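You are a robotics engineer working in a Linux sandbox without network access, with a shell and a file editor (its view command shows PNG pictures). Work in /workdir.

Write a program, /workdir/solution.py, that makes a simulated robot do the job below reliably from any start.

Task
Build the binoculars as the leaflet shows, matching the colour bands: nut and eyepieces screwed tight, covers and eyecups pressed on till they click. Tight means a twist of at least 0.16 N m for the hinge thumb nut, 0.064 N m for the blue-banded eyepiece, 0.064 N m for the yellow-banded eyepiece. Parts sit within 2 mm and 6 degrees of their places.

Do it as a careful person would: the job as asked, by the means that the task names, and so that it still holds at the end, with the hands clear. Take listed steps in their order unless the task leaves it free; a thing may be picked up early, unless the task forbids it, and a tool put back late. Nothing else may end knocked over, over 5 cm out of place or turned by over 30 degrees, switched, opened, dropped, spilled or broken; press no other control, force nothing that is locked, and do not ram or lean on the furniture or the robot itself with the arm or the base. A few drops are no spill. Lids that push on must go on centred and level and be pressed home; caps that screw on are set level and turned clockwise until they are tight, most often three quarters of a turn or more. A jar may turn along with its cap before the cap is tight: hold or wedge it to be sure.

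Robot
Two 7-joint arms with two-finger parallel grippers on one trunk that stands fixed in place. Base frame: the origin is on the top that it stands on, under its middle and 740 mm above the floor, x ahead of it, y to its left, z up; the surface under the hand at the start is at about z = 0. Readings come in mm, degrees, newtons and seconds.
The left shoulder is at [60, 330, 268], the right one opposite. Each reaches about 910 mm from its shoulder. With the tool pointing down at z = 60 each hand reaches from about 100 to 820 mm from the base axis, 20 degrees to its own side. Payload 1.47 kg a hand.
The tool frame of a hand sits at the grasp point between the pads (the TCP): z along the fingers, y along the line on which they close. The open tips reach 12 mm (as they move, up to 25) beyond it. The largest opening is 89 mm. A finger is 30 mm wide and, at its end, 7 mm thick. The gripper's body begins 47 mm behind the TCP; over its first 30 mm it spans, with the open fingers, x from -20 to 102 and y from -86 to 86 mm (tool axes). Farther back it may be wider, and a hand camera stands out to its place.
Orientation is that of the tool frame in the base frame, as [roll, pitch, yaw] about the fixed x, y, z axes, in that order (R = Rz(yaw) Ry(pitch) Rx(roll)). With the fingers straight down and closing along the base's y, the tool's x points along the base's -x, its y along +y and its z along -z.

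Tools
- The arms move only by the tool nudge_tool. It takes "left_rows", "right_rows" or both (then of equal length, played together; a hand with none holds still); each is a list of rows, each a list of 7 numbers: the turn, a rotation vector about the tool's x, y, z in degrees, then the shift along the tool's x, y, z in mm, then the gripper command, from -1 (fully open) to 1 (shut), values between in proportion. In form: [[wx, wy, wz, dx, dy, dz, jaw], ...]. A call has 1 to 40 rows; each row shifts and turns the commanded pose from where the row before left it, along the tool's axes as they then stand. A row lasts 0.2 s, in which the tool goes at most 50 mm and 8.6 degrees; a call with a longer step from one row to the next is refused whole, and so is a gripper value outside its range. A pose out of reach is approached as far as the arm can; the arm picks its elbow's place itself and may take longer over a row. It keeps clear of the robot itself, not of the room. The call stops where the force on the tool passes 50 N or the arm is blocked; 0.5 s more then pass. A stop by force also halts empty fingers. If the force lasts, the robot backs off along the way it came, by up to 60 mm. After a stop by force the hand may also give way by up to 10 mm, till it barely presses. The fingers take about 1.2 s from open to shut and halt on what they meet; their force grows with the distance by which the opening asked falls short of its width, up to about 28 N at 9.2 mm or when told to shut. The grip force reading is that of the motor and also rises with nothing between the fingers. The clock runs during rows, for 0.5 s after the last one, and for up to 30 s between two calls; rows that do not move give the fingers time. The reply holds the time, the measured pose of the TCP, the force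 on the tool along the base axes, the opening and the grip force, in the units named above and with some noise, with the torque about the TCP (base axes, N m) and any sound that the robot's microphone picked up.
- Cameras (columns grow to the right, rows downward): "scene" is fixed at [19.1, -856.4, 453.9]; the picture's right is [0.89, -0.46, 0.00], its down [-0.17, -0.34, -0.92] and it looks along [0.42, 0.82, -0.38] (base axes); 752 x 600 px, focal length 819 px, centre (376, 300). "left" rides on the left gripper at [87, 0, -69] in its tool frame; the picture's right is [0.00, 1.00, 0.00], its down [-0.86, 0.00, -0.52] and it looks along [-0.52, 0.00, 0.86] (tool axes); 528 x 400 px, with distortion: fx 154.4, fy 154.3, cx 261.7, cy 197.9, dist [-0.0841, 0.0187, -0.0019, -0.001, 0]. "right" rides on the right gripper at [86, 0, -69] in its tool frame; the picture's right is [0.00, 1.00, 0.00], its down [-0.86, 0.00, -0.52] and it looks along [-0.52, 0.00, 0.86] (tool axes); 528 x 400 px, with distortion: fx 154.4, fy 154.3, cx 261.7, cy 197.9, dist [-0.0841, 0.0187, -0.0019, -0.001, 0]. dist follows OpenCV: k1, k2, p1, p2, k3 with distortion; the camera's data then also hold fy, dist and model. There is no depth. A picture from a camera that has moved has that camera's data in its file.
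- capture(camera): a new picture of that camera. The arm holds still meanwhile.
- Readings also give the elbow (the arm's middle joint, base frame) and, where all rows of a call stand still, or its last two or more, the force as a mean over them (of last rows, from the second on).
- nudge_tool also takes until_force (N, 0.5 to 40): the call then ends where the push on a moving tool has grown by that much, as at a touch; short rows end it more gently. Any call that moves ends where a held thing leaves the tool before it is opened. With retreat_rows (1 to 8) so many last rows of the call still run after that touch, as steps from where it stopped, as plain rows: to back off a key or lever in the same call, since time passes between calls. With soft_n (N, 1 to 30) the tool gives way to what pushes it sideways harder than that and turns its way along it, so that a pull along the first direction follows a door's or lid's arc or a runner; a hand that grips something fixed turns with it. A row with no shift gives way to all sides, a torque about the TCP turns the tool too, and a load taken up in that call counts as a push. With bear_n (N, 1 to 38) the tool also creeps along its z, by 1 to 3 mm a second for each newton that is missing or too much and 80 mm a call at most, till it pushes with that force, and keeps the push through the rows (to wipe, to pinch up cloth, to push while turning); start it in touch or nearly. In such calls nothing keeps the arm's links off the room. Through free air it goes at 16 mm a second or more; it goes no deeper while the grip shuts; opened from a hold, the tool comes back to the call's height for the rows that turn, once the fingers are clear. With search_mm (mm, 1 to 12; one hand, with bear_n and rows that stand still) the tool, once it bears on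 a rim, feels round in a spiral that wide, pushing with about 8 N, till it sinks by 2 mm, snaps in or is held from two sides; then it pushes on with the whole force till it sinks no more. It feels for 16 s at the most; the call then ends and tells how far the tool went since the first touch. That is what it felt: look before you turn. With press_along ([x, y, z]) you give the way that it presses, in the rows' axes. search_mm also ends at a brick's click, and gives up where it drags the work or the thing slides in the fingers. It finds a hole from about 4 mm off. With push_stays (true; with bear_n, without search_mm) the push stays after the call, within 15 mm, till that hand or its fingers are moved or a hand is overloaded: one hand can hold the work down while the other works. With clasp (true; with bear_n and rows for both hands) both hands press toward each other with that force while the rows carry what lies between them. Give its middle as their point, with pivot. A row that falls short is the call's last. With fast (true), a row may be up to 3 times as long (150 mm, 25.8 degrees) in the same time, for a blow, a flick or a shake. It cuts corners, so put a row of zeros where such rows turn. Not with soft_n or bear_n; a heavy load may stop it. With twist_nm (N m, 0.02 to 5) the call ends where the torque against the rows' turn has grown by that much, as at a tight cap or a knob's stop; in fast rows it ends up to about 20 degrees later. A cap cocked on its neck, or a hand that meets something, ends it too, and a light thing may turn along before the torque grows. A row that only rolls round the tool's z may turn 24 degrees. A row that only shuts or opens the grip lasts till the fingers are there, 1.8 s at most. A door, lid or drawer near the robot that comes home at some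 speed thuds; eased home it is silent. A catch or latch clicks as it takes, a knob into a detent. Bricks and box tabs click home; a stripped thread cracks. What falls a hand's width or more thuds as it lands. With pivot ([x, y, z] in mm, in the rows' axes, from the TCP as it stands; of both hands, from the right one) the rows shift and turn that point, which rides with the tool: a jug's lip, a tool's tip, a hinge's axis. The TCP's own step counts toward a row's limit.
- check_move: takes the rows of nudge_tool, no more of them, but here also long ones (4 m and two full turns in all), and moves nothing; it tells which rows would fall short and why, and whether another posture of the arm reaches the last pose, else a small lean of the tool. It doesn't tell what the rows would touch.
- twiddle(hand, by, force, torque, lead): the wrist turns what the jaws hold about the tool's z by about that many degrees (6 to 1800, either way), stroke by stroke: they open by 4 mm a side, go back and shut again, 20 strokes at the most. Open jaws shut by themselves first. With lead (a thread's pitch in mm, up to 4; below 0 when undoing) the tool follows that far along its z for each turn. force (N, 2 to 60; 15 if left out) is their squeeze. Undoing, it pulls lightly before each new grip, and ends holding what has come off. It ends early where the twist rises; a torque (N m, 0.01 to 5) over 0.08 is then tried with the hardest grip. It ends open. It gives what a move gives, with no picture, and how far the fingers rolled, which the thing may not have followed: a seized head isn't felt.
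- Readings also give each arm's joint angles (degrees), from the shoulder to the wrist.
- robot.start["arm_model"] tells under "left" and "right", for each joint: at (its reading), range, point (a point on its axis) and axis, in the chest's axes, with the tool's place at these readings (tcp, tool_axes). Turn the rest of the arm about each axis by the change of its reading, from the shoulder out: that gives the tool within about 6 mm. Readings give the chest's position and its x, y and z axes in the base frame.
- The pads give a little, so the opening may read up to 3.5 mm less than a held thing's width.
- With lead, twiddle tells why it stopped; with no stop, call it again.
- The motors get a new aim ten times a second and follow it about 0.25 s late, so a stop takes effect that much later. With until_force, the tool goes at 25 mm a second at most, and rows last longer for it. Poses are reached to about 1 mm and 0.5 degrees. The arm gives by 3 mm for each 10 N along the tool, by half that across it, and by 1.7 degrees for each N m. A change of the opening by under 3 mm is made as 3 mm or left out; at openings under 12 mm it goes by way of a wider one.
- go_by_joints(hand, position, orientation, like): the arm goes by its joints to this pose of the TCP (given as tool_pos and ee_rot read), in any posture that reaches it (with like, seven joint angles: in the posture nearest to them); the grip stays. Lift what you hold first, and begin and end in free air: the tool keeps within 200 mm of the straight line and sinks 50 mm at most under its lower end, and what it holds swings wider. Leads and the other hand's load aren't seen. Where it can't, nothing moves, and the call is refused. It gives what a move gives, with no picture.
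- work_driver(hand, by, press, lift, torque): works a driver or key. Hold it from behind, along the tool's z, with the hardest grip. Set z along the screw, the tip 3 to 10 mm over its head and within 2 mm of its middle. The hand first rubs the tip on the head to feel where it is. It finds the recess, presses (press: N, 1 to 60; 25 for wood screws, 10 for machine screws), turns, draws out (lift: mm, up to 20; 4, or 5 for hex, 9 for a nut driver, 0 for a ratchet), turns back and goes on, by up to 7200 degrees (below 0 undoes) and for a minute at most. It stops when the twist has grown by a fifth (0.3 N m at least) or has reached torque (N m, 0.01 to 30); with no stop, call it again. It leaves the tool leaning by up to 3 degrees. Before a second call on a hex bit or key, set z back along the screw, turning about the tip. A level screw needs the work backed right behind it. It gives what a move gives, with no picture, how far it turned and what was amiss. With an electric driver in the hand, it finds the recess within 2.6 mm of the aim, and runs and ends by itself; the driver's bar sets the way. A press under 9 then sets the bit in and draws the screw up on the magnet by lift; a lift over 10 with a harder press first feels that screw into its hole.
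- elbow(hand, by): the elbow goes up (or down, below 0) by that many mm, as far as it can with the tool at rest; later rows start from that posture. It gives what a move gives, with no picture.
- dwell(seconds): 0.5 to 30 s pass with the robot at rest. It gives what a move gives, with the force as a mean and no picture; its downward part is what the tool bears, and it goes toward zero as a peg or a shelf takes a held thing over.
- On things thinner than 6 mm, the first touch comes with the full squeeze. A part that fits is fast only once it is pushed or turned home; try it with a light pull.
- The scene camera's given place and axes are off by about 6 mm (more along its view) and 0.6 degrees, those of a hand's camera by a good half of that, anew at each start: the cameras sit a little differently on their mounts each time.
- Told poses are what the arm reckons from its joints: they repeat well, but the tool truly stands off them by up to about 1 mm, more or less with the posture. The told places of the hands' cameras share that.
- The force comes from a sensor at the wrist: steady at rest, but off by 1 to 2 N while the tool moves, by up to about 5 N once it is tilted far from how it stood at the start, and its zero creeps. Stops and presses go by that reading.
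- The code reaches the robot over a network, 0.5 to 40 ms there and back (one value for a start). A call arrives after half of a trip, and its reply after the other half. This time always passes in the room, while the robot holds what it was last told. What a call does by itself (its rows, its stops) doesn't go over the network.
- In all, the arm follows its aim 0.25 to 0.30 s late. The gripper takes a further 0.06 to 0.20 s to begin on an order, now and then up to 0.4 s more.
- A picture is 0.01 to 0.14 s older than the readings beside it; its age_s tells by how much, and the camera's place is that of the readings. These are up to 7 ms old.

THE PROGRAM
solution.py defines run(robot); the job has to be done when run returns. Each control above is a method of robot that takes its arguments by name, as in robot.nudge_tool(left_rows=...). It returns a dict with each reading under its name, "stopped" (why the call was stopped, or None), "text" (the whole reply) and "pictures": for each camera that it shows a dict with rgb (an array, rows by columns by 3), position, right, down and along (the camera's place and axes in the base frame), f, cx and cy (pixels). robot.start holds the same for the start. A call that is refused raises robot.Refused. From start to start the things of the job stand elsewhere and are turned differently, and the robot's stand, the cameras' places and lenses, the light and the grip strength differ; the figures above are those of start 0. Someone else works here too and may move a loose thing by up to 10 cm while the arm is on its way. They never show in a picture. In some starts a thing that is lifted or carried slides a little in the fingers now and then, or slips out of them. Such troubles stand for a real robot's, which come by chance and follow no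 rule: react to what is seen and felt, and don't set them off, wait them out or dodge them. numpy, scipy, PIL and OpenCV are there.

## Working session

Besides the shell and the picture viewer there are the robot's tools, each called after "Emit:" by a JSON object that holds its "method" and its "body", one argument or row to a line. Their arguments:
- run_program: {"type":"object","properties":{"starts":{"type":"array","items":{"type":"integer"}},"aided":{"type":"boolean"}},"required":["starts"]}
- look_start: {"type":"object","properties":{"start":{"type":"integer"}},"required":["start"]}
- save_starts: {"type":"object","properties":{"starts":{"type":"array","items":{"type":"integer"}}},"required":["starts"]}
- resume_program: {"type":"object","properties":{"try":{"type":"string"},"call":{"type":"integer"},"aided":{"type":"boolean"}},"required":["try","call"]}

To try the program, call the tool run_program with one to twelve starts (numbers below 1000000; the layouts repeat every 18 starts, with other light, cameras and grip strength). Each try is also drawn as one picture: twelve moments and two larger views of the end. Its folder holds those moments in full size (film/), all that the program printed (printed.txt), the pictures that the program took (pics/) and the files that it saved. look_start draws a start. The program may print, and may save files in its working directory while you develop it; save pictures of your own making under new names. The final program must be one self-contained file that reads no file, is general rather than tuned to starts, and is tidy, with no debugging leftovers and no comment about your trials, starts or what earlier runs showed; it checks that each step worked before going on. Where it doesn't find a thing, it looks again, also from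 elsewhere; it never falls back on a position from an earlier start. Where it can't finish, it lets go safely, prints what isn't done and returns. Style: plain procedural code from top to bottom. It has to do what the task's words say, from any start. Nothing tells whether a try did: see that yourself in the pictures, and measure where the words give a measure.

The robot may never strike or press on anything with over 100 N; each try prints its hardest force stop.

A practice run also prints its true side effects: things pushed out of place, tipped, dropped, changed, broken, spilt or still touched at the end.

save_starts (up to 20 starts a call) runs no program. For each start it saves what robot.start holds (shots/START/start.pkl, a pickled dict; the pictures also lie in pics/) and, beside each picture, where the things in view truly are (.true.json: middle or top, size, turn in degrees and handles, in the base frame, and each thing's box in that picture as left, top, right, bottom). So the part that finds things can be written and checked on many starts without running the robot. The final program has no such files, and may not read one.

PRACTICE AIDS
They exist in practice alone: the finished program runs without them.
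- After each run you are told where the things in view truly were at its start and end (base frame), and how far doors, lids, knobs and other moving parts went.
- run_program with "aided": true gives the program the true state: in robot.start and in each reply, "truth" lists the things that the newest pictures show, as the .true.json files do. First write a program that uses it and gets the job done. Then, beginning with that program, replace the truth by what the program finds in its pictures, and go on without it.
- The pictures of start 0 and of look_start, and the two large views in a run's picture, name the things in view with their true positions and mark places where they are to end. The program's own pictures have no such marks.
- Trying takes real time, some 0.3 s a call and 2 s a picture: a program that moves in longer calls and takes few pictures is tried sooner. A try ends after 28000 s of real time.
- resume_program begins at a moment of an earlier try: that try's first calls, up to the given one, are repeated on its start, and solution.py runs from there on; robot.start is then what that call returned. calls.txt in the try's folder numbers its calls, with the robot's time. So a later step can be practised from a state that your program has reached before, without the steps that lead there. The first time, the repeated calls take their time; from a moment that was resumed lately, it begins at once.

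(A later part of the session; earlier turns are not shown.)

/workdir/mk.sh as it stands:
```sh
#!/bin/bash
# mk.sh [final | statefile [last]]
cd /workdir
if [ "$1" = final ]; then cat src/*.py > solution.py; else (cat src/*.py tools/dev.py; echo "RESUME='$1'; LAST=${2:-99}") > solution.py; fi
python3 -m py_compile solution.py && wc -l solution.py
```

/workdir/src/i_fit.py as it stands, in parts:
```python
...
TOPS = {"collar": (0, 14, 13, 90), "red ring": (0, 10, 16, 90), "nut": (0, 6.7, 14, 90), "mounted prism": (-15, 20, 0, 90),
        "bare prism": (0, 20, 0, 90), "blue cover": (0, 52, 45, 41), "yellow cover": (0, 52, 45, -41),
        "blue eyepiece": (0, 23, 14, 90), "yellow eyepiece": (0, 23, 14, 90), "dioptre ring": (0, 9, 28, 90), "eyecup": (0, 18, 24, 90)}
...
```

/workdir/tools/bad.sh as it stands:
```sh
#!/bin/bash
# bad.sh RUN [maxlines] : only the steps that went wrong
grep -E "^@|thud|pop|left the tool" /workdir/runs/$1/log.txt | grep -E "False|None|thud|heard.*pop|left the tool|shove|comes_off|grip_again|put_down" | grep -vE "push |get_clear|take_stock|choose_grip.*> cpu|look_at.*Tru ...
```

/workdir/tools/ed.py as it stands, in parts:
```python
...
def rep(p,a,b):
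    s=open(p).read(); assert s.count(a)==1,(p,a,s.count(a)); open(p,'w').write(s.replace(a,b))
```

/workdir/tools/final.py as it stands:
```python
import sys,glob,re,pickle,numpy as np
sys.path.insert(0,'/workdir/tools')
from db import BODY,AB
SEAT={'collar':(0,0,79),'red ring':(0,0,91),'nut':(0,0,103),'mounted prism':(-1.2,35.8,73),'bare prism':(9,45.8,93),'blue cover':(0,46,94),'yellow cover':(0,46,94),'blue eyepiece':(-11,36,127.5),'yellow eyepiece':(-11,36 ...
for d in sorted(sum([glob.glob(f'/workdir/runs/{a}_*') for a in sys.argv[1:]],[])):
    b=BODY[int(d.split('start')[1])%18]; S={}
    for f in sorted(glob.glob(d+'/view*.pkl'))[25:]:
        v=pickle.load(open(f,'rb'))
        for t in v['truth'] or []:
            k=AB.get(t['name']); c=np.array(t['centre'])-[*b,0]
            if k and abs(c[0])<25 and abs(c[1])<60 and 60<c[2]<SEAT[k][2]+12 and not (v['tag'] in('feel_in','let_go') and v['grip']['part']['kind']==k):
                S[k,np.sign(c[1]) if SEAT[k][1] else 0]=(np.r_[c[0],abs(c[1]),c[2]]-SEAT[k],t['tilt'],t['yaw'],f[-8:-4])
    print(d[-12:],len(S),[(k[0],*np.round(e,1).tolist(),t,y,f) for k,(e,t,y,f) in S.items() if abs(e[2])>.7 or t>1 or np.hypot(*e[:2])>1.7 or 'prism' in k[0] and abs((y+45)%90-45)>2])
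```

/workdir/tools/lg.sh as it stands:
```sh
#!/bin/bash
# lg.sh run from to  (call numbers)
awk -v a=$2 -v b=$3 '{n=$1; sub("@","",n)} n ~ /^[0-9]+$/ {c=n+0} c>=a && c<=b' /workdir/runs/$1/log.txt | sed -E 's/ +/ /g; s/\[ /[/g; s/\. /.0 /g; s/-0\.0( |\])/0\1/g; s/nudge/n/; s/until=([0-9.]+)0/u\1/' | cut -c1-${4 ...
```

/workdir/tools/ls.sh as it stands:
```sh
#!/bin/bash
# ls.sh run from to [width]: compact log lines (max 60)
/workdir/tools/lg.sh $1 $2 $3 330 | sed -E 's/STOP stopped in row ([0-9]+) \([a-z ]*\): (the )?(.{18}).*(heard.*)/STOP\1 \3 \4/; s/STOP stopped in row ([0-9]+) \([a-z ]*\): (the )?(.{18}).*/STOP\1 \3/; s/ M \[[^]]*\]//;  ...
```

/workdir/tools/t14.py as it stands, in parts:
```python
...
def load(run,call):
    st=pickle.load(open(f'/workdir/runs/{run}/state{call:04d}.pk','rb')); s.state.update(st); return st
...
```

Emit:
{"method": "run_program", "body": {
  "starts": [516,518,524,526,527],
  "aided": true
}}

```text
start 516: the program ran to its end; ended at 1539 s after 856 calls; force stops 0; side effects: none; picture: runs/049_start516/film.png
truly, at the start (base frame, mm): hinge collar middle [467.0, 139.0, 7.0], turned 158.0 degrees; red hinge ring middle [447.0, -157.0, 5.0], turned 110.0 degrees; mounted prism middle [309.0, 291.0, 10.0], turned 89.0 degrees; bare prism middle [189.0, 261.0, 10.0], turned 160.0 degrees; dioptre ring middle [192.0, 162.0, 5.0], turned 144.0 degrees; mounted prism middle [121.0, 68.0, 10.0], turned 84.0 degrees; bare prism middle [372.0, -55.0, 10.0], turned -77.0 degrees; dioptre ring middle [114.0, -59.0, 5.0], turned -81.0 degrees; hinge thumb nut middle [398.0, 82.0, 7.0], turned -118.0 degrees; blue-banded prism cover middle [341.0, 478.0, 29.0], turned 103.0 degrees; blue-banded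 eyepiece middle [487.0, 489.0, 12.0], turned 157.0 degrees; rubber eyecup middle [462.0, 264.0, 9.0], turned -2.0 degrees; yellow-banded prism cover middle [180.0, -201.0, 29.0], turned -1.0 degrees; yellow-banded eyepiece middle [501.0, -77.0, 12.0], turned 105.0 degrees; rubber eyecup middle [299.0, -90.0, 9.0], turned 150.0 degrees; sealed swab pack middle [665.0, 550.0, 25.0], turned -82.0 degrees
truly, at the end (base frame, mm): red hinge ring middle [315.0, 150.0, 91.0], turned -163.0 degrees; dioptre ring middle [305.0, 114.0, 134.0], turned 169.0 degrees; dioptre ring middle [305.0, 186.0, 134.0], turned -141.0 degrees; hinge thumb nut middle [316.0, 150.0, 103.0], turned -6.0 degrees; blue-banded prism cover middle [315.0, 196.0, 94.0], turned -90.0 degrees; blue-banded eyepiece middle [304.0, 186.0, 127.0], turned 173.0 degrees; rubber eyecup middle [305.0, 114.0, 149.0], turned 58.0 degrees; yellow-banded prism cover middle [316.0, 104.0, 94.0], turned -90.0 degrees; yellow-banded eyepiece middle [305.0, 114.0, 127.0], turned -88.0 degrees; rubber eyecup middle [304.0, 186.0, 149.0], turned -166.0 degrees; binocular body middle [316.0, 150.0, 57.0], turned -90.0 degrees; binocular leaflet middle [629.0, 182.0, 133.0], turned -86.0 degrees
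The mounted prism got out of the fingers.
The dioptre ring had to be set down again.
The binoculars are built.

start 518: the program ran to its end; ended at 1640 s after 919 calls; force stops 0; side effects: none; picture: runs/049_start518/film.png
truly, at the start (base frame, mm): hinge collar middle [391.0, 149.0, 7.0], turned -24.0 degrees; red hinge ring middle [403.0, -181.0, 5.0], turned 150.0 degrees; mounted prism middle [301.0, 224.0, 10.0], turned -94.0 degrees; bare prism middle [344.0, 329.0, 10.0], turned 34.0 degrees; dioptre ring middle [196.0, 56.0, 5.0], turned 152.0 degrees; mounted prism middle [391.0, 39.0, 10.0], turned 173.0 degrees; bare prism middle [374.0, 98.0, 10.0], turned -82.0 degrees; dioptre ring middle [534.0, -214.0, 5.0], turned 179.0 degrees; hinge thumb nut middle [467.0, -96.0, 7.0], turned 169.0 degrees; blue-banded prism cover middle [256.0, 412.0, 29.0], turned -49.0 degrees; blue-banded eyepiece middle [460.0, 235.0, 12.0], turned 75.0 degrees; rubber eyecup middle [149.0, 168.0, 9.0], turned -43.0 degrees; yellow-banded prism cover middle [206.0, -36.0, 29.0], turned -51.0 degrees; yellow-banded eyepiece middle [385.0, -67.0, 12.0], turned 147.0 degrees; rubber eyecup middle [455.0, 125.0, 9.0], turned 51.0 degrees; binocular body middle [316.0, 50.0, 57.0], turned -90.0 degrees
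truly, at the end (base frame, mm): red hinge ring middle [316.0, 50.0, 91.0], turned 178.0 degrees; dioptre ring middle [305.0, 86.0, 134.0], turned 169.0 degrees; dioptre ring middle [305.0, 14.0, 134.0], turned 179.0 degrees; hinge thumb nut middle [316.0, 50.0, 103.0], turned -144.0 degrees; blue-banded prism cover middle [316.0, 96.0, 94.0], turned -90.0 degrees; blue-banded eyepiece middle [305.0, 86.0, 128.0], turned 118.0 degrees; rubber eyecup middle [305.0, 14.0, 149.0], turned -135.0 degrees; yellow-banded prism cover middle [316.0, 4.0, 94.0], turned -90.0 degrees; yellow-banded eyepiece middle [305.0, 14.0, 127.0], turned 153.0 degrees; rubber eyecup middle [305.0, 86.0, 149.0], turned -84.0 degrees; binocular body middle [316.0, 50.0, 57.0], turned -90.0 degrees; binocular leaflet middle [620.0, 36.0, 133.0], turned -87.0 degrees
The bare prism had to be set down again.
The dioptre ring had to be set down again.
The binoculars are built.

start 524: the program ran to its end; ended at 1564 s after 877 calls; force stops 0; side effects: none; picture: runs/049_start524/film.png
truly, at the start (base frame, mm): hinge collar middle [498.0, 239.0, 7.0], turned 168.0 degrees; red hinge ring middle [434.0, -379.0, 5.0], turned -117.0 degrees; mounted prism middle [332.0, 194.0, 10.0], turned 56.0 degrees; bare prism middle [237.0, -65.0, 10.0], turned -145.0 degrees; dioptre ring middle [305.0, 93.0, 5.0], turned 4.0 degrees; mounted prism middle [217.0, -2.0, 10.0], turned -24.0 degrees; bare prism middle [453.0, -58.0, 10.0], turned -60.0 degrees; dioptre ring middle [308.0, -206.0, 5.0], turned 115.0 degrees; hinge thumb nut middle [374.0, -193.0, 7.0], turned -8.0 degrees; blue-banded prism cover middle [405.0, 63.0, 29.0], turned -146.0 degrees; blue-banded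 eyepiece middle [352.0, 285.0, 12.0], turned 83.0 degrees; rubber eyecup middle [199.0, 180.0, 9.0], turned -148.0 degrees; yellow-banded prism cover middle [223.0, -202.0, 29.0], turned -123.0 degrees; yellow-banded eyepiece middle [415.0, -149.0, 12.0], turned -6.0 degrees; rubber eyecup middle [265.0, -417.0, 9.0], turned -82.0 degrees; binocular body middle [316.0, -50.0, 57.0], turned -90.0 degrees
truly, at the end (base frame, mm): red hinge ring middle [316.0, -50.0, 91.0], turned 113.0 degrees; dioptre ring middle [305.0, -86.0, 134.0], turned -131.0 degrees; dioptre ring middle [305.0, -14.0, 134.0], turned -110.0 degrees; hinge thumb nut middle [316.0, -50.0, 103.0], turned 122.0 degrees; blue-banded prism cover middle [315.0, -4.0, 94.0], turned -90.0 degrees; blue-banded eyepiece middle [304.0, -14.0, 127.0], turned 152.0 degrees; rubber eyecup middle [304.0, -14.0, 149.0], turned -75.0 degrees; yellow-banded prism cover middle [316.0, -96.0, 94.0], turned -90.0 degrees; yellow-banded eyepiece middle [305.0, -86.0, 128.0], turned -59.0 degrees; rubber eyecup middle [305.0, -86.0, 149.0], turned -75.0 degrees; binocular body middle [316.0, -50.0, 57.0], turned -90.0 degrees; binocular leaflet middle [608.0, -139.0, 133.0], turned -85.0 degrees
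The binoculars are built.

start 526: the program ran to its end; ended at 1800 s after 943 calls; force stops 0; side effects: none; picture: runs/049_start526/film.png
truly, at the start (base frame, mm): hinge collar middle [217.0, -200.0, 7.0], turned 4.0 degrees; red hinge ring middle [405.0, -108.0, 5.0], turned -47.0 degrees; mounted prism middle [463.0, -37.0, 10.0], turned 5.0 degrees; bare prism middle [234.0, 309.0, 10.0], turned 17.0 degrees; dioptre ring middle [161.0, 273.0, 5.0], turned -77.0 degrees; mounted prism middle [149.0, -93.0, 10.0], turned -170.0 degrees; bare prism middle [503.0, -353.0, 10.0], turned 169.0 degrees; dioptre ring middle [238.0, -11.0, 5.0], turned 16.0 degrees; hinge thumb nut middle [234.0, -271.0, 7.0], turned -14.0 degrees; blue-banded prism cover middle [125.0, 93.0, 29.0], turned -156.0 degrees; blue-banded eyepiece middle [386.0, -187.0, 12.0], turned 15.0 degrees; rubber eyecup middle [224.0, 97.0, 9.0], turned 158.0 degrees; yellow-banded prism cover middle [412.0, -277.0, 29.0], turned 27.0 degrees; yellow-banded eyepiece middle [359.0, 121.0, 12.0], turned 90.0 degrees; rubber eyecup middle [327.0, -230.0, 9.0], turned -19.0 degrees; binocular body middle [316.0, -50.0, 57.0], turned -90.0 degrees
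truly, at the end (base frame, mm): red hinge ring middle [316.0, -50.0, 91.0], turned -124.0 degrees; dioptre ring middle [305.0, -14.0, 134.0], turned 12.0 degrees; dioptre ring middle [305.0, -86.0, 134.0], turned 103.0 degrees; hinge thumb nut middle [316.0, -50.0, 103.0], turned 44.0 degrees; blue-banded prism cover middle [316.0, -4.0, 94.0], turned -90.0 degrees; blue-banded eyepiece middle [305.0, -14.0, 127.0], turned -104.0 degrees; rubber eyecup middle [305.0, -14.0, 149.0], turned -38.0 degrees; yellow-banded prism cover middle [316.0, -96.0, 94.0], turned -90.0 degrees; yellow-banded eyepiece middle [305.0, -86.0, 128.0], turned -159.0 degrees; rubber eyecup middle [305.0, -86.0, 149.0], turned -106.0 degrees; binocular body middle [316.0, -50.0, 57.0], turned -90.0 degrees; binocular leaflet middle [614.0, -25.0, 133.0], turned -94.0 degrees
The collar got out of the fingers.
The nut wasn't where it had been seen.
The binoculars are built.

start 527: the program ran to its end; ended at 1455 s after 826 calls; force stops 0; side effects: none; picture: runs/049_start527/film.png
truly, at the start (base frame, mm): hinge collar middle [463.0, -106.0, 7.0], turned 105.0 degrees; red hinge ring middle [375.0, -472.0, 5.0], turned -104.0 degrees; mounted prism middle [523.0, 179.0, 10.0], turned -175.0 degrees; bare prism middle [461.0, -31.0, 10.0], turned 21.0 degrees; dioptre ring middle [408.0, 86.0, 5.0], turned -161.0 degrees; mounted prism middle [280.0, -288.0, 10.0], turned -170.0 degrees; bare prism middle [218.0, -143.0, 10.0], turned -13.0 degrees; dioptre ring middle [320.0, -418.0, 5.0], turned -72.0 degrees; hinge thumb nut middle [478.0, -191.0, 7.0], turned 28.0 degrees; blue-banded prism cover middle [299.0, 189.0, 29.0], turned -14.0 degrees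; blue-banded eyepiece middle [407.0, -160.0, 12.0], turned -32.0 degrees; rubber eyecup middle [225.0, 23.0, 9.0], turned -92.0 degrees; yellow-banded prism cover middle [231.0, -428.0, 29.0], turned -141.0 degrees; yellow-banded eyepiece middle [454.0, 23.0, 12.0], turned 100.0 degrees; rubber eyecup middle [387.0, -363.0, 9.0], turned 30.0 degrees; binocular body middle [316.0, -100.0, 57.0], turned -90.0 degrees
truly, at the end (base frame, mm): red hinge ring middle [316.0, -101.0, 91.0], turned -18.0 degrees; dioptre ring middle [305.0, -64.0, 134.0], turned 64.0 degrees; dioptre ring middle [305.0, -136.0, 134.0], turned -87.0 degrees; hinge thumb nut middle [316.0, -100.0, 103.0], turned 63.0 degrees; blue-banded prism cover middle [317.0, -54.0, 94.0], turned -91.0 degrees; blue-banded eyepiece middle [305.0, -64.0, 127.0], turned 98.0 degrees; rubber eyecup middle [305.0, -64.0, 149.0], turned -93.0 degrees; yellow-banded prism cover middle [316.0, -146.0, 94.0], turned -90.0 degrees; yellow-banded eyepiece middle [305.0, -136.0, 128.0], turned 152.0 degrees; rubber eyecup middle [305.0, -136.0, 149.0], turned -90.0 degrees; binocular body middle [316.0, -100.0, 57.0], turned -91.0 degrees; binocular leaflet middle [616.0, -149.0, 133.0], turned -91.0 degrees
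The binoculars are built.
```

```bash
cd /workdir && ./mk.sh final; python3 tools/final.py 049 2>&1 | cut -c1-200 | head -12; for s in 516 518 526; do echo "== $s"; tools/bad.sh 049_start$s 14; done
python3 - <<'EOF'
import glob,json,os
for n in (516,518,524):
    L=[]
    for js in sorted(glob.glob(f'runs/048_start{n}/pics/*.json'),key=lambda s:int(os.path.basename(s).split('_')[0])):
        k=int(os.path.basename(js).split('_')[0]); c=json.load(open(js))
        if 400<k<790: L.append((k,os.path.basename(js).split('_')[1][0],[round(v) for v in c['position']]))
    # last close views before each survey
    for i in range(2,len(L)):
        if L[i][2][2]>270 and L[i-1][2][2]<250: print(n,L[i-2],L[i-1],'survey from',L[i][0])
EOF
```

```text
1675 solution.py
049_start516 15 []
049_start518 15 []
049_start524 15 []
049_start526 15 []
049_start527 15 []
== 516
 251 524s r nudge13 until=4.00 [ 439.3 -199.8 44.8] [18.8 0.1 0. ] gap 0 STOP stopped in row 13 (right hand): the held thing left 
@252 526s put_down <right move mounted prism [308.9 291.7] 89 spec[ 0. 0. 0. 10. 0.]> -> False
@367 745s put_down <right move bare prism [180. 40.] -108 spec[180 0 12 5 0]> -> True
@416 820s put_down <left turn blue cover [400. 620.] -49 spec[ 0 -30 0 13 -3]> -> True
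@472 906s put_down <left turn yellow cover [ 240. -200.] -161 spec[ 0 -30 0 13 -3]> -> True
@534 1009s put_down <left move blue eyepiece [440. 480.] 22 spec[ 0. 0. 0. 12. 0.]> -> True
@553 1034s put_down <left turn blue eyepiece [520. 520.] -68 spec[ 0. -30. 0. 2.6 9. ]> -> True
@628 1165s put_down <right turn yellow eyepiece [ 520. -140.] -67 spec[ 0. -30. 0. 2.6 9. ]> -> True
@693 1286s feel_in <right seat dioptre ring [191.5 161.9] 0 spec[75. 0. 0. 1.5 0. ]> -> False
@694 1290s comes_off <right seat dioptre ring [191.5 161.9] 0 spec[75. 0. 0. 1.5 0. ]> -> True
@694 1290s fit_held <right seat dioptre ring [191.5 161.9] 0 spec[75. 0. 0. 1.5 0. ]> -> False
@702 1303s put_down <right seat dioptre ring [160. 60.] 76 spec[75. 0. 0. 1.5 0. ]> -> True
== 518
@248 489s put_down <left move mounted prism [460. 400.] -170 spec[180. 0. 0. 10. 0.]> -> True
@322 625s shove <left shove bare prism [374.5 177.1] 99 spec[270 0 0 11 90]> -> True
@345 656s put_down <left move bare prism [460. 380.] -173 spec[180 0 -12 5 0]> -> True
@407 765s feel_in <left seat bare prism [460. 381.6] -173 spec[180 0 0 7 0]> -> False
@408 767s comes_off <left seat bare prism [460. 381.6] -173 spec[180 0 0 7 0]> -> True
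@408 767s fit_held <left seat bare prism [460. 381.6] -173 spec[180 0 0 7 0]> -> False
@416 780s put_down <left seat bare prism [440. 440.] -164 spec[180 0 0 7 0]> -> True
@469 871s put_down <right turn blue cover [280. 260.] -50 spec[ 0 -30 0 13 -3]> -> True
@514 952s grip_again <right seat blue cover [287.8 265.7] -50 spec[90 0 0 21 0]> -> True
@515 953s comes_off <right seat blue cover [287.8 265.7] -50 spec[90 0 0 21 0]> -> False
@528 976s grip_again <right seat blue cover [287.8 265.7] -50 spec[90 0 0 21 0]> -> True
@529 977s comes_off <right seat blue cover [287.8 265.7] -50 spec[90 0 0 21 0]> -> False
@561 1033s put_down <left turn yellow cover [ 220. -160.] -162 spec[ 0 -30 0 13 -3]> -> True
@623 1140s put_down <left turn blue eyepiece [520. 360.] -86 spec[ 0. -30. 0. 2.6 9. ]> -> True
== 526
 76 192s l nudge21 [ 266.6 -139.5 112.1] [-20.7 -0. -0.2] gap 0 STOP stopped in row 9 (left hand): the held thing left the tool; t
@76 192s fit_held <left seat collar [ 216.3 -199.3] 0 spec[30. 0. 0. 1.5 0. ]> -> False
@179 415s look_at <left seat nut [ 232.9 -269.8] 0 spec[150. 0. 0. 2.5 0. ]> -> False
@352 787s put_down <right move mounted prism [ 440. -460.] 161 spec[180. 0. 0. 10. 0.]> -> True
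@460 970s put_down <right turn blue cover [280. 240.] -51 spec[ 0 -30 0 13 -3]> -> True
@518 1070s put_down <right turn yellow cover [ 500. -340.] -91 spec[ 0 -30 0 13 -3]> -> True
@576 1160s put_down <right move blue eyepiece [ 460. -340.] -91 spec[ 90. -15. 0. 12. 0.]> -> True
@598 1196s put_down <right turn blue eyepiece [ 540. -340.] -91 spec[ 0. -30. 0. 2.6 9. ]> -> True
@668 1323s put_down <left move yellow eyepiece [400. 160.] 153 spec[180. 0. 0. 12. 0.]> -> True
@691 1366s put_down <right turn yellow eyepiece [340. 220.] -57 spec[ 0. -30. 0. 2.6 9. ]> -> True
@770 1525s put_down <right move dioptre ring [220. 220.] 74 spec[ 0. -30. 0. 1.5 0. ]> -> True
@819 1601s put_down <left move dioptre ring [160. -60.] -76 spec[180. -15. 0. 1.5 7. ]> -> True
516 (446, 'l', [282, -243, 158]) (449, 'l', [280, -240, 116]) survey from 461
518 (488, 'l', [249, -241, 224]) (491, 'l', [247, -242, 179]) survey from 502
524 (561, 'l', [150, -253, 210]) (564, 'l', [150, -253, 164]) survey from 576
524 (661, 'l', [516, 115, 225]) (664, 'l', [517, 115, 178]) survey from 713
```

```bash
cd /workdir && python3 - <<'EOF'
import cv2,glob,os,numpy as np,json
def pics(n): 
    return sorted([(int(os.path.basename(p).split('_')[0]),p) for p in glob.glob(f'runs/048_start{n}/pics/*.png')])
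rows=[]
for n,a in ((516,449),(518,491),(524,564),(524,664)):
    P=pics(n); i=[k for k,_ in P].index(a)
    sel=[P[i-1],P[i],P[i+15],P[i+16]]
    ims=[]
    for k,p in sel:
        im=cv2.resize(cv2.imread(p),(396,300)); c=json.load(open(p[:-4]+'.json'))
        cv2.putText(im,f"{n} {os.path.basename(p)[:5]} {[round(v) for v in c['position']]}",(3,16),0,.5,(0,255,255),1); ims.append(im)
    rows.append(np.hstack(ims))
cv2.imwrite('v/cov.png',np.vstack(rows))
EOF
for x in "516 430 452" "518 470 492" "524 543 566" "524 640 700"; do set -- $x; echo "== $1"; sed -n "$2,$3p" runs/048_start$1/calls.txt | awk '{printf "%s:%d:%s ", $1,$2,substr($4,1,3)}'; echo; done; tools/ls.sh 049_start518 497 540 150 50
```

```text
== 516
430:841:go_ 431:843:go_ 432:845:nud 433:852:nud 434:852:cap 435:856:nud 436:856:cap 437:858:nud 438:858:cap 439:863:nud 440:863:cap 441:866:nud 442:866:cap 443:868:nud 444:868:cap 445:871:nud 446:871:cap 447:885:che 448:892:nud 449:893:go_ 450:895:go_ 451:895:che 452:896:nud 
== 518
470:943:go_ 471:945:go_ 472:946:nud 473:953:nud 474:953:cap 475:957:nud 476:957:cap 477:959:nud 478:959:cap 479:964:nud 480:964:cap 481:967:nud 482:967:cap 483:969:nud 484:969:cap 485:972:nud 486:972:cap 487:985:che 488:992:nud 489:994:go_ 490:994:che 491:996:nud 492:1004:nud 
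== 524
543:1068:go_ 544:1071:go_ 545:1071:nud 546:1078:nud 547:1078:cap 548:1082:nud 549:1082:cap 550:1084:nud 551:1084:cap 552:1089:nud 553:1089:cap 554:1092:nud 555:1092:cap 556:1094:nud 557:1094:cap 558:1097:nud 559:1097:cap 560:1110:che 561:1118:nud 562:1119:go_ 563:1120:che 564:1121:nud 565:1129:nud 566:1130:nud 
== 524
640:1269:nud 641:1271:nud 642:1272:nud 643:1273:che 644:1275:nud 645:1278:nud 646:1279:nud 647:1279:che 648:1281:nud 649:1284:nud 650:1285:nud 651:1286:che 652:1287:nud 653:1290:nud 654:1291:nud 655:1291:che 656:1293:nud 657:1293:che 658:1303:nud 659:1305:nud 660:1310:nud 661:1310:cap 662:1314:nud 663:1314:cap 664:1316:nud 665:1316:cap 666:1321:nud 667:1321:cap 668:1324:nud 669:1324:cap 670:1326:nud 671:1326:cap 672:1329:nud 673:1329:cap 674:1329:che 675:1336:nud 676:1338:go_ 677:1339:go_ 678:1340:nud 679:1347:nud 680:1347:cap 681:1351:nud 682:1351:cap 683:1354:nud 684:1354:cap 685:1358:nud 686:1358:cap 687:1361:nud 688:1361:cap 689:1363:nud 690:1363:cap 691:1366:nud 692:1366:cap 693:1379:che 694:1386:nud 695:1387:go_ 696:1387:che 697:1389:nud 698:1393:nud 699:1393:cap 700:1395:nud 
 497 926s r n2 [316 96.5 102.3] [89.9 0 0.1] F [-0.3 -1.9 4.9] gap 58.8 
 498 927s r n2 [316 96.5 102.2] [89.9 0 0 ] F [-0.5 -2.1 8.5] gap 58.8 
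 499 928s r n2 [316 96.6 102.1] [89.9 -0.1 0 ] F [-1.1 -4 12.9] gap 58.8 
 500 929s r n2 [316 96.5 101.1] [89.9 0 0.1] F [-1.7 -5.4 15.6] gap 58.8 heard: snap
 501 930s r n4 [316 96.3 101.1] [90 0.1 0.1] F [1.2 2.2 2.1] gap 58.8 
@501 930s push right [0 46 59.2] 18 1 -> None
 truth let_go blue-banded prism cover [316, 96, 94] -90 0 in tool [-0.3 0 7.1]
 503 932s r n1 [316.1 95.7 100.3] [90 0.1 0.1] F [0.9 0 0 ] gap 70.8 
 504 933s r n5 [315.9 95.5 155.8] [89.9 0.2 0 ] F [0.7 0 -0.1] gap 70.8 
 505 934s r n1 [315.8 95.7 155.9] [89.9 0.1 0 ] F [0.9 0 -0.2] gap 44.7 
 507 937s r n9 [316.5 95.6 159 ] [41.1 0 0.1] F [0.9 -0.1 -0.1] gap 44.7 q [4 17 59 117 -18 55 31] 
 508 939s r n7 u4 [316.4 95.7 139.6] [41.2 0 0 ] F [0.6 -0.1 -0.1] gap 44.7 
 509 941s r n11 u2.5 [315.6 96.3 132.4] [41.2 0 0.1] F [0.8 0.1 0.6] gap 44.7 STOP9 force on the tool 
@509 941s touch_top right blue cover [0 46 59.2] -> -2.33
@509 941s push right [0 46 59.2] 40 1 -> None
 510 942s r n4 [315.7 95.7 177.6] [41.1 0 0.1] F [0.9 0.3 -0.2] gap 44.7 
@510 942s press_home right blue cover [0 46 59.2] 1 -> -2.33
 511 944s r n1 [315.5 95.8 177.5] [41.2 0 0.1] F [0.8 0 -0.2] gap 70.8 
 512 946s r n9 [316.2 96.4 144.9] [90 -0.1 0 ] F [0.9 -0.1 -0.1] gap 70.8 q [-3 25 68 117 -28 57 -11] 
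 513 950s r n16 u4 [316.2 95.9 99.7] [89.9 -0.2 0 ] F [0.9 0 0 ] gap 70.8 
 514 952s r n1 [316.2 96 99.9] [89.9 -0.2 0 ] F [0.9 -0.1 0.1] gap 58.8 
@514 952s grip_again [316 96.3 99.9] [90 0 0.] -> True
 515 953s r n35 u2.5 [316 96.9 99.9] [89.9 -0.2 0 ] F [0.3 0.2 0 ] gap 58.8 STOP2 force on the tool 
@515 953s comes_off 151.00 -> False
 truth let_go blue-banded prism cover [316, 97, 94] -90 0 in tool [0.1 0 5.9]
 517 954s r n1 [316 96.9 99.9] [89.9 -0.2 0 ] F [0.9 0 0 ] gap 70.8 
 518 956s r n5 [317.8 95.7 155 ] [89.9 -0.2 0 ] F [0.8 0.1 -0.1] gap 70.8 
 519 958s r n1 [317 95.8 154.8] [89.9 -0.2 0 ] F [0.9 0 -0.1] gap 44.7 
 521 961s r n9 [315.5 96.2 159 ] [40.9 -0.1 0.1] F [0.8 0.2 -0.1] gap 44.7 q [4 17 58 117 -18 55 31] 
 522 963s r n7 u4 [315.8 95.7 139.3] [41 -0.2 0.1] F [0.8 0.3 -0.1] gap 44.7 
 523 965s r n11 u2.5 [315.7 96 132.5] [41 -0.1 0.1] F [1 0.1 0.5] gap 45.1 STOP9 force on the tool 
@523 965s touch_top right blue cover [0 46 59.2] -> -2.23
@523 965s push right [0 46 59.2] 40 1 -> None
 524 966s r n4 [315.6 95.9 177.6] [41 0 0.1] F [1.2 0 -0.3] gap 44.7 
@524 966s press_home right blue cover [0 46 59.2] 1 -> -2.23
 525 968s r n1 [315.6 95.8 177.5] [41 0 0.1] F [0.9 0.2 -0.2] gap 70.8 
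 526 970s r n9 [315.8 96.9 145.2] [89.8 0 0.2] F [0.7 0.1 -0.2] gap 70.8 q [-2 25 67 117 -27 56 -11] 
 527 974s r n16 u4 [315.8 96.3 99.8] [89.7 0 0.2] F [1 0.3 0.1] gap 70.8 
 528 976s r n1 [315.7 96.3 100 ] [89.7 0 0.2] F [1.1 0.5 0.2] gap 59.2 
@528 976s grip_again [316 96.3 100 ] [90 0 0.] -> True
 529 977s r n35 u2.5 [315.5 96.1 100 ] [89.7 0 0.2] F [1 0.8 -0.2] gap 59.2 STOP3 force on the tool 
@529 977s comes_off 151.00 -> False
 truth let_go blue-banded prism cover [316, 96, 94] -90 0 in tool [-0.1 0.5 6 ]
 531 978s r n1 [315.5 96.2 100 ] [89.7 0 0.2] F [0.9 0.3 -0.1] gap 70.8 
 532 979s r n5 [315.4 96.6 155.2] [89.8 0.1 0.2] F [0.7 0.6 -0.1] gap 70.8 
 533 981s r n1 [315.6 96.5 154.7] [89.7 0.1 0.2] F [1 0.2 0 ] gap 44.7 
 535 983s r n9 [316.6 95.8 158.6] [41.3 0.3 0.1] F [1.1 0.1 -0.1] gap 44.7 q [5 17 58 117 -17 55 30] 
 536 985s r n7 u4 [316.1 96.3 139.5] [41 -0.2 -0.1] F [0.9 0.1 -0.3] gap 44.7 
 537 987s r n11 u2.5 [316.3 96.2 132.7] [41.2 0 -0.1] F [0.8 0 0.4] gap 45.1 STOP9 force on the tool 
@537 987s touch_top right blue cover [0 46 59.2] -> -2.03
```

View /workdir/v/cov.png

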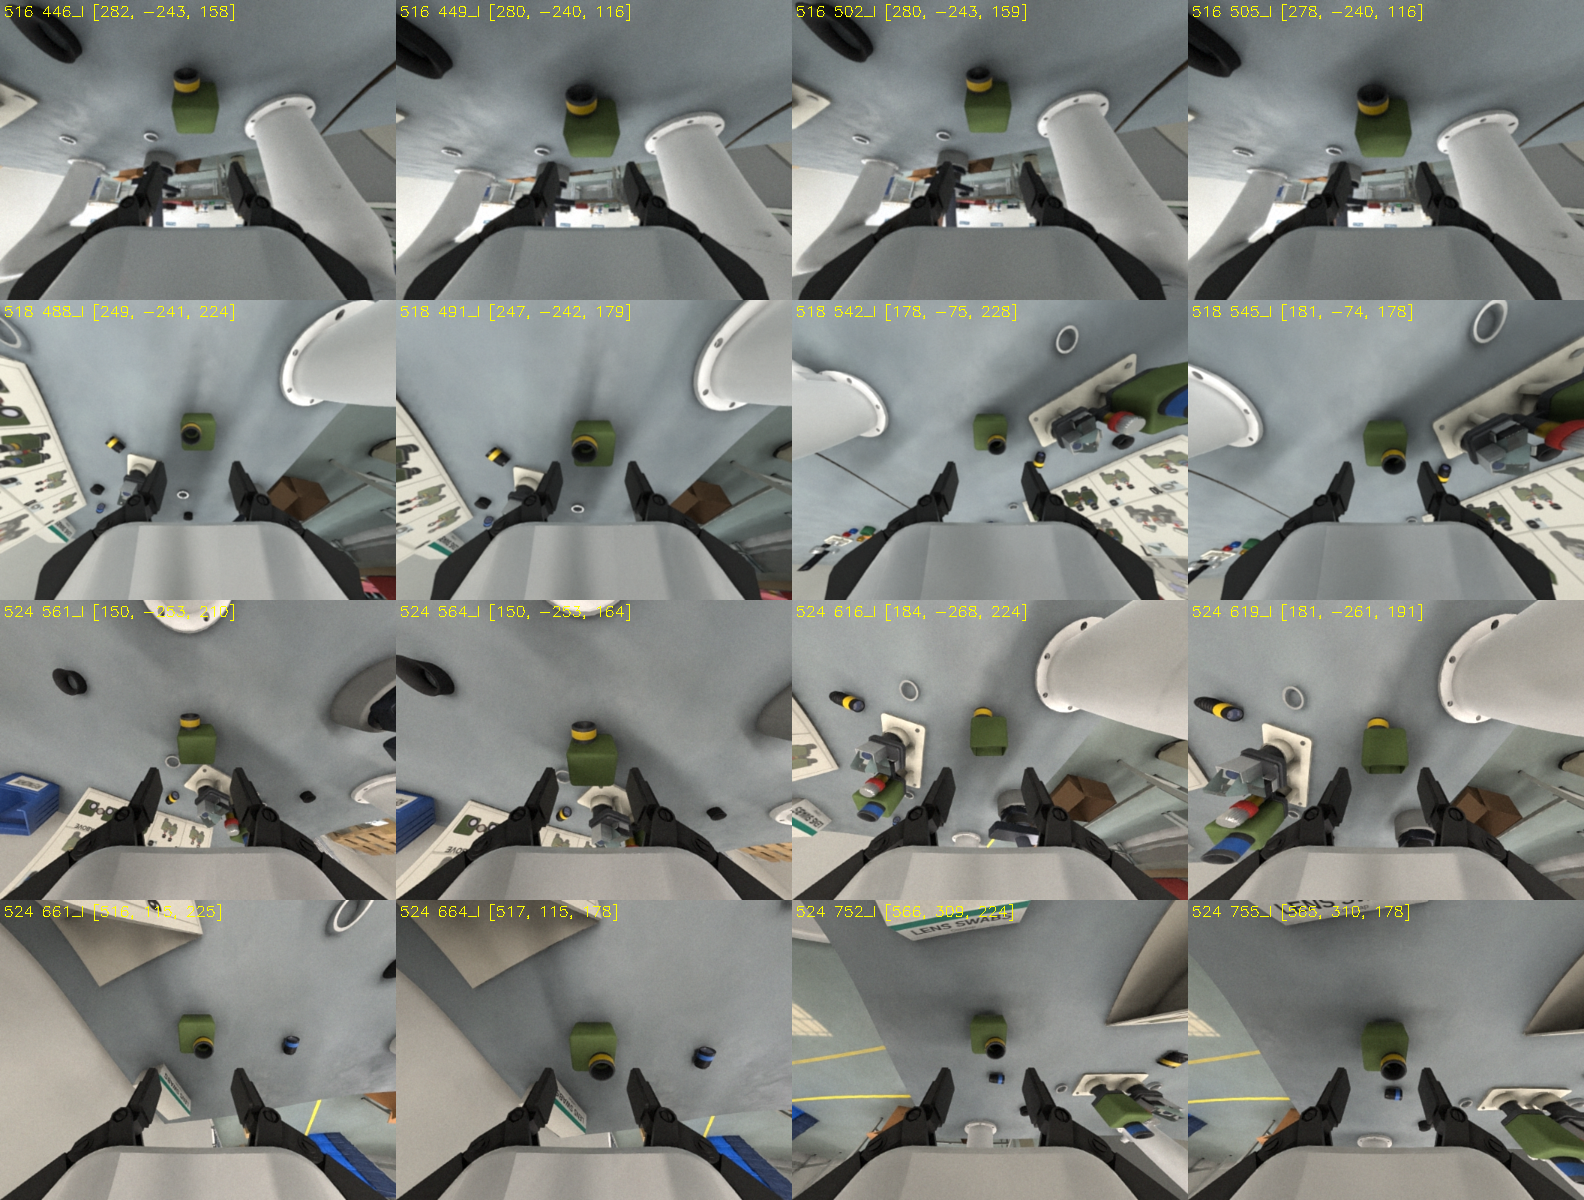

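```bash
cd /workdir && python3 - <<'EOF'
import glob,re,collections,numpy as np
H=collections.defaultdict(list)
for f in sorted(glob.glob('runs/04[2-69]_start*/log.txt')):
    last=None
    for l in open(f):
        m=re.match(r'@\d+ \d+s press_home (\w+) ([a-z ]+) \[.*\] \d+ -> (-?[\d.]+)',l)
        if m: H[m[2]].append((float(m[3]),f[5:17],m[1]))
for k,v in H.items():
    a=np.array([x[0] for x in v]); g=a[abs(a)<3.5]
    print(f"{k:16s} n={len(a)} mean {g.mean():+.2f} sd {g.std():.2f} min {g.min():+.2f} max {g.max():+.2f}", [(x[0],x[1][2:3]+x[1][-4:]) for x in v if abs(x[0])>1.8][:9])
EOF
```

```text
collar           n=35 mean +0.32 sd 0.23 min -0.21 max +0.76 []
red ring         n=35 mean +0.28 sd 0.18 min -0.16 max +0.61 []
nut              n=32 mean +0.13 sd 0.19 min -0.22 max +0.45 [(-5.55, '6t397')]
mounted prism    n=62 mean +0.15 sd 0.21 min -0.36 max +0.76 []
bare prism       n=61 mean +0.25 sd 0.24 min -0.30 max +1.06 []
blue cover       n=32 mean -1.20 sd 0.66 min -2.33 max -0.21 [(-1.99, '2t381'), (-2.02, '2t382'), (-1.91, '4t403'), (-2.33, '9t518'), (-2.23, '9t518'), (-2.03, '9t518'), (-1.92, '9t526')]
yellow cover     n=30 mean -0.99 sd 0.63 min -2.04 max +0.10 [(-1.82, '2t381'), (-2.04, '2t386'), (-2.0, '2t395'), (-1.92, '4t388'), (-2.02, '4t394')]
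blue eyepiece    n=30 mean -0.16 sd 0.23 min -0.81 max +0.32 []
yellow eyepiece  n=30 mean -0.15 sd 0.30 min -0.77 max +0.85 []
dioptre ring     n=60 mean +0.43 sd 0.25 min -0.12 max +1.14 []
eyecup           n=70 mean +0.07 sd 0.38 min -1.15 max +0.67 []
```

```bash
cd /workdir && python3 - <<'EOF'
import sys; sys.path.insert(0,'tools')
from ed import rep
rep('src/i_fit.py','"blue cover": (0, 52, 45, 41), "yellow cover": (0, 52, 45, -41)','"blue cover": (0, 51.2, 45, 41), "yellow cover": (0, 51.2, 45, -41)')
EOF
./mk.sh final && diff solution_048_final.py solution.py; cp solution.py solution_050_final.py
```

```text
1675 solution.py
1425c1425
<         "bare prism": (0, 20, 0, 90), "blue cover": (0, 52, 45, 41), "yellow cover": (0, 52, 45, -41),
---
>         "bare prism": (0, 20, 0, 90), "blue cover": (0, 51.2, 45, 41), "yellow cover": (0, 51.2, 45, -41),
1652a1653,1661
> def stand_back(built):
>     """Takes both hands well clear; once the binoculars are built, the right one ends high beside them with them in view."""
>     if built and make_ready("right"):
>         view_from("right", state["body"] + [110, -150, 330], 0)
>     else:
>         for hand in nearest_hand_first():
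>             park(hand, tuck=0)
> 
> 
1665,1666c1674
<     for hand in nearest_hand_first():
<         park(hand, tuck=0)
---
>     stand_back(built=not missing)
```

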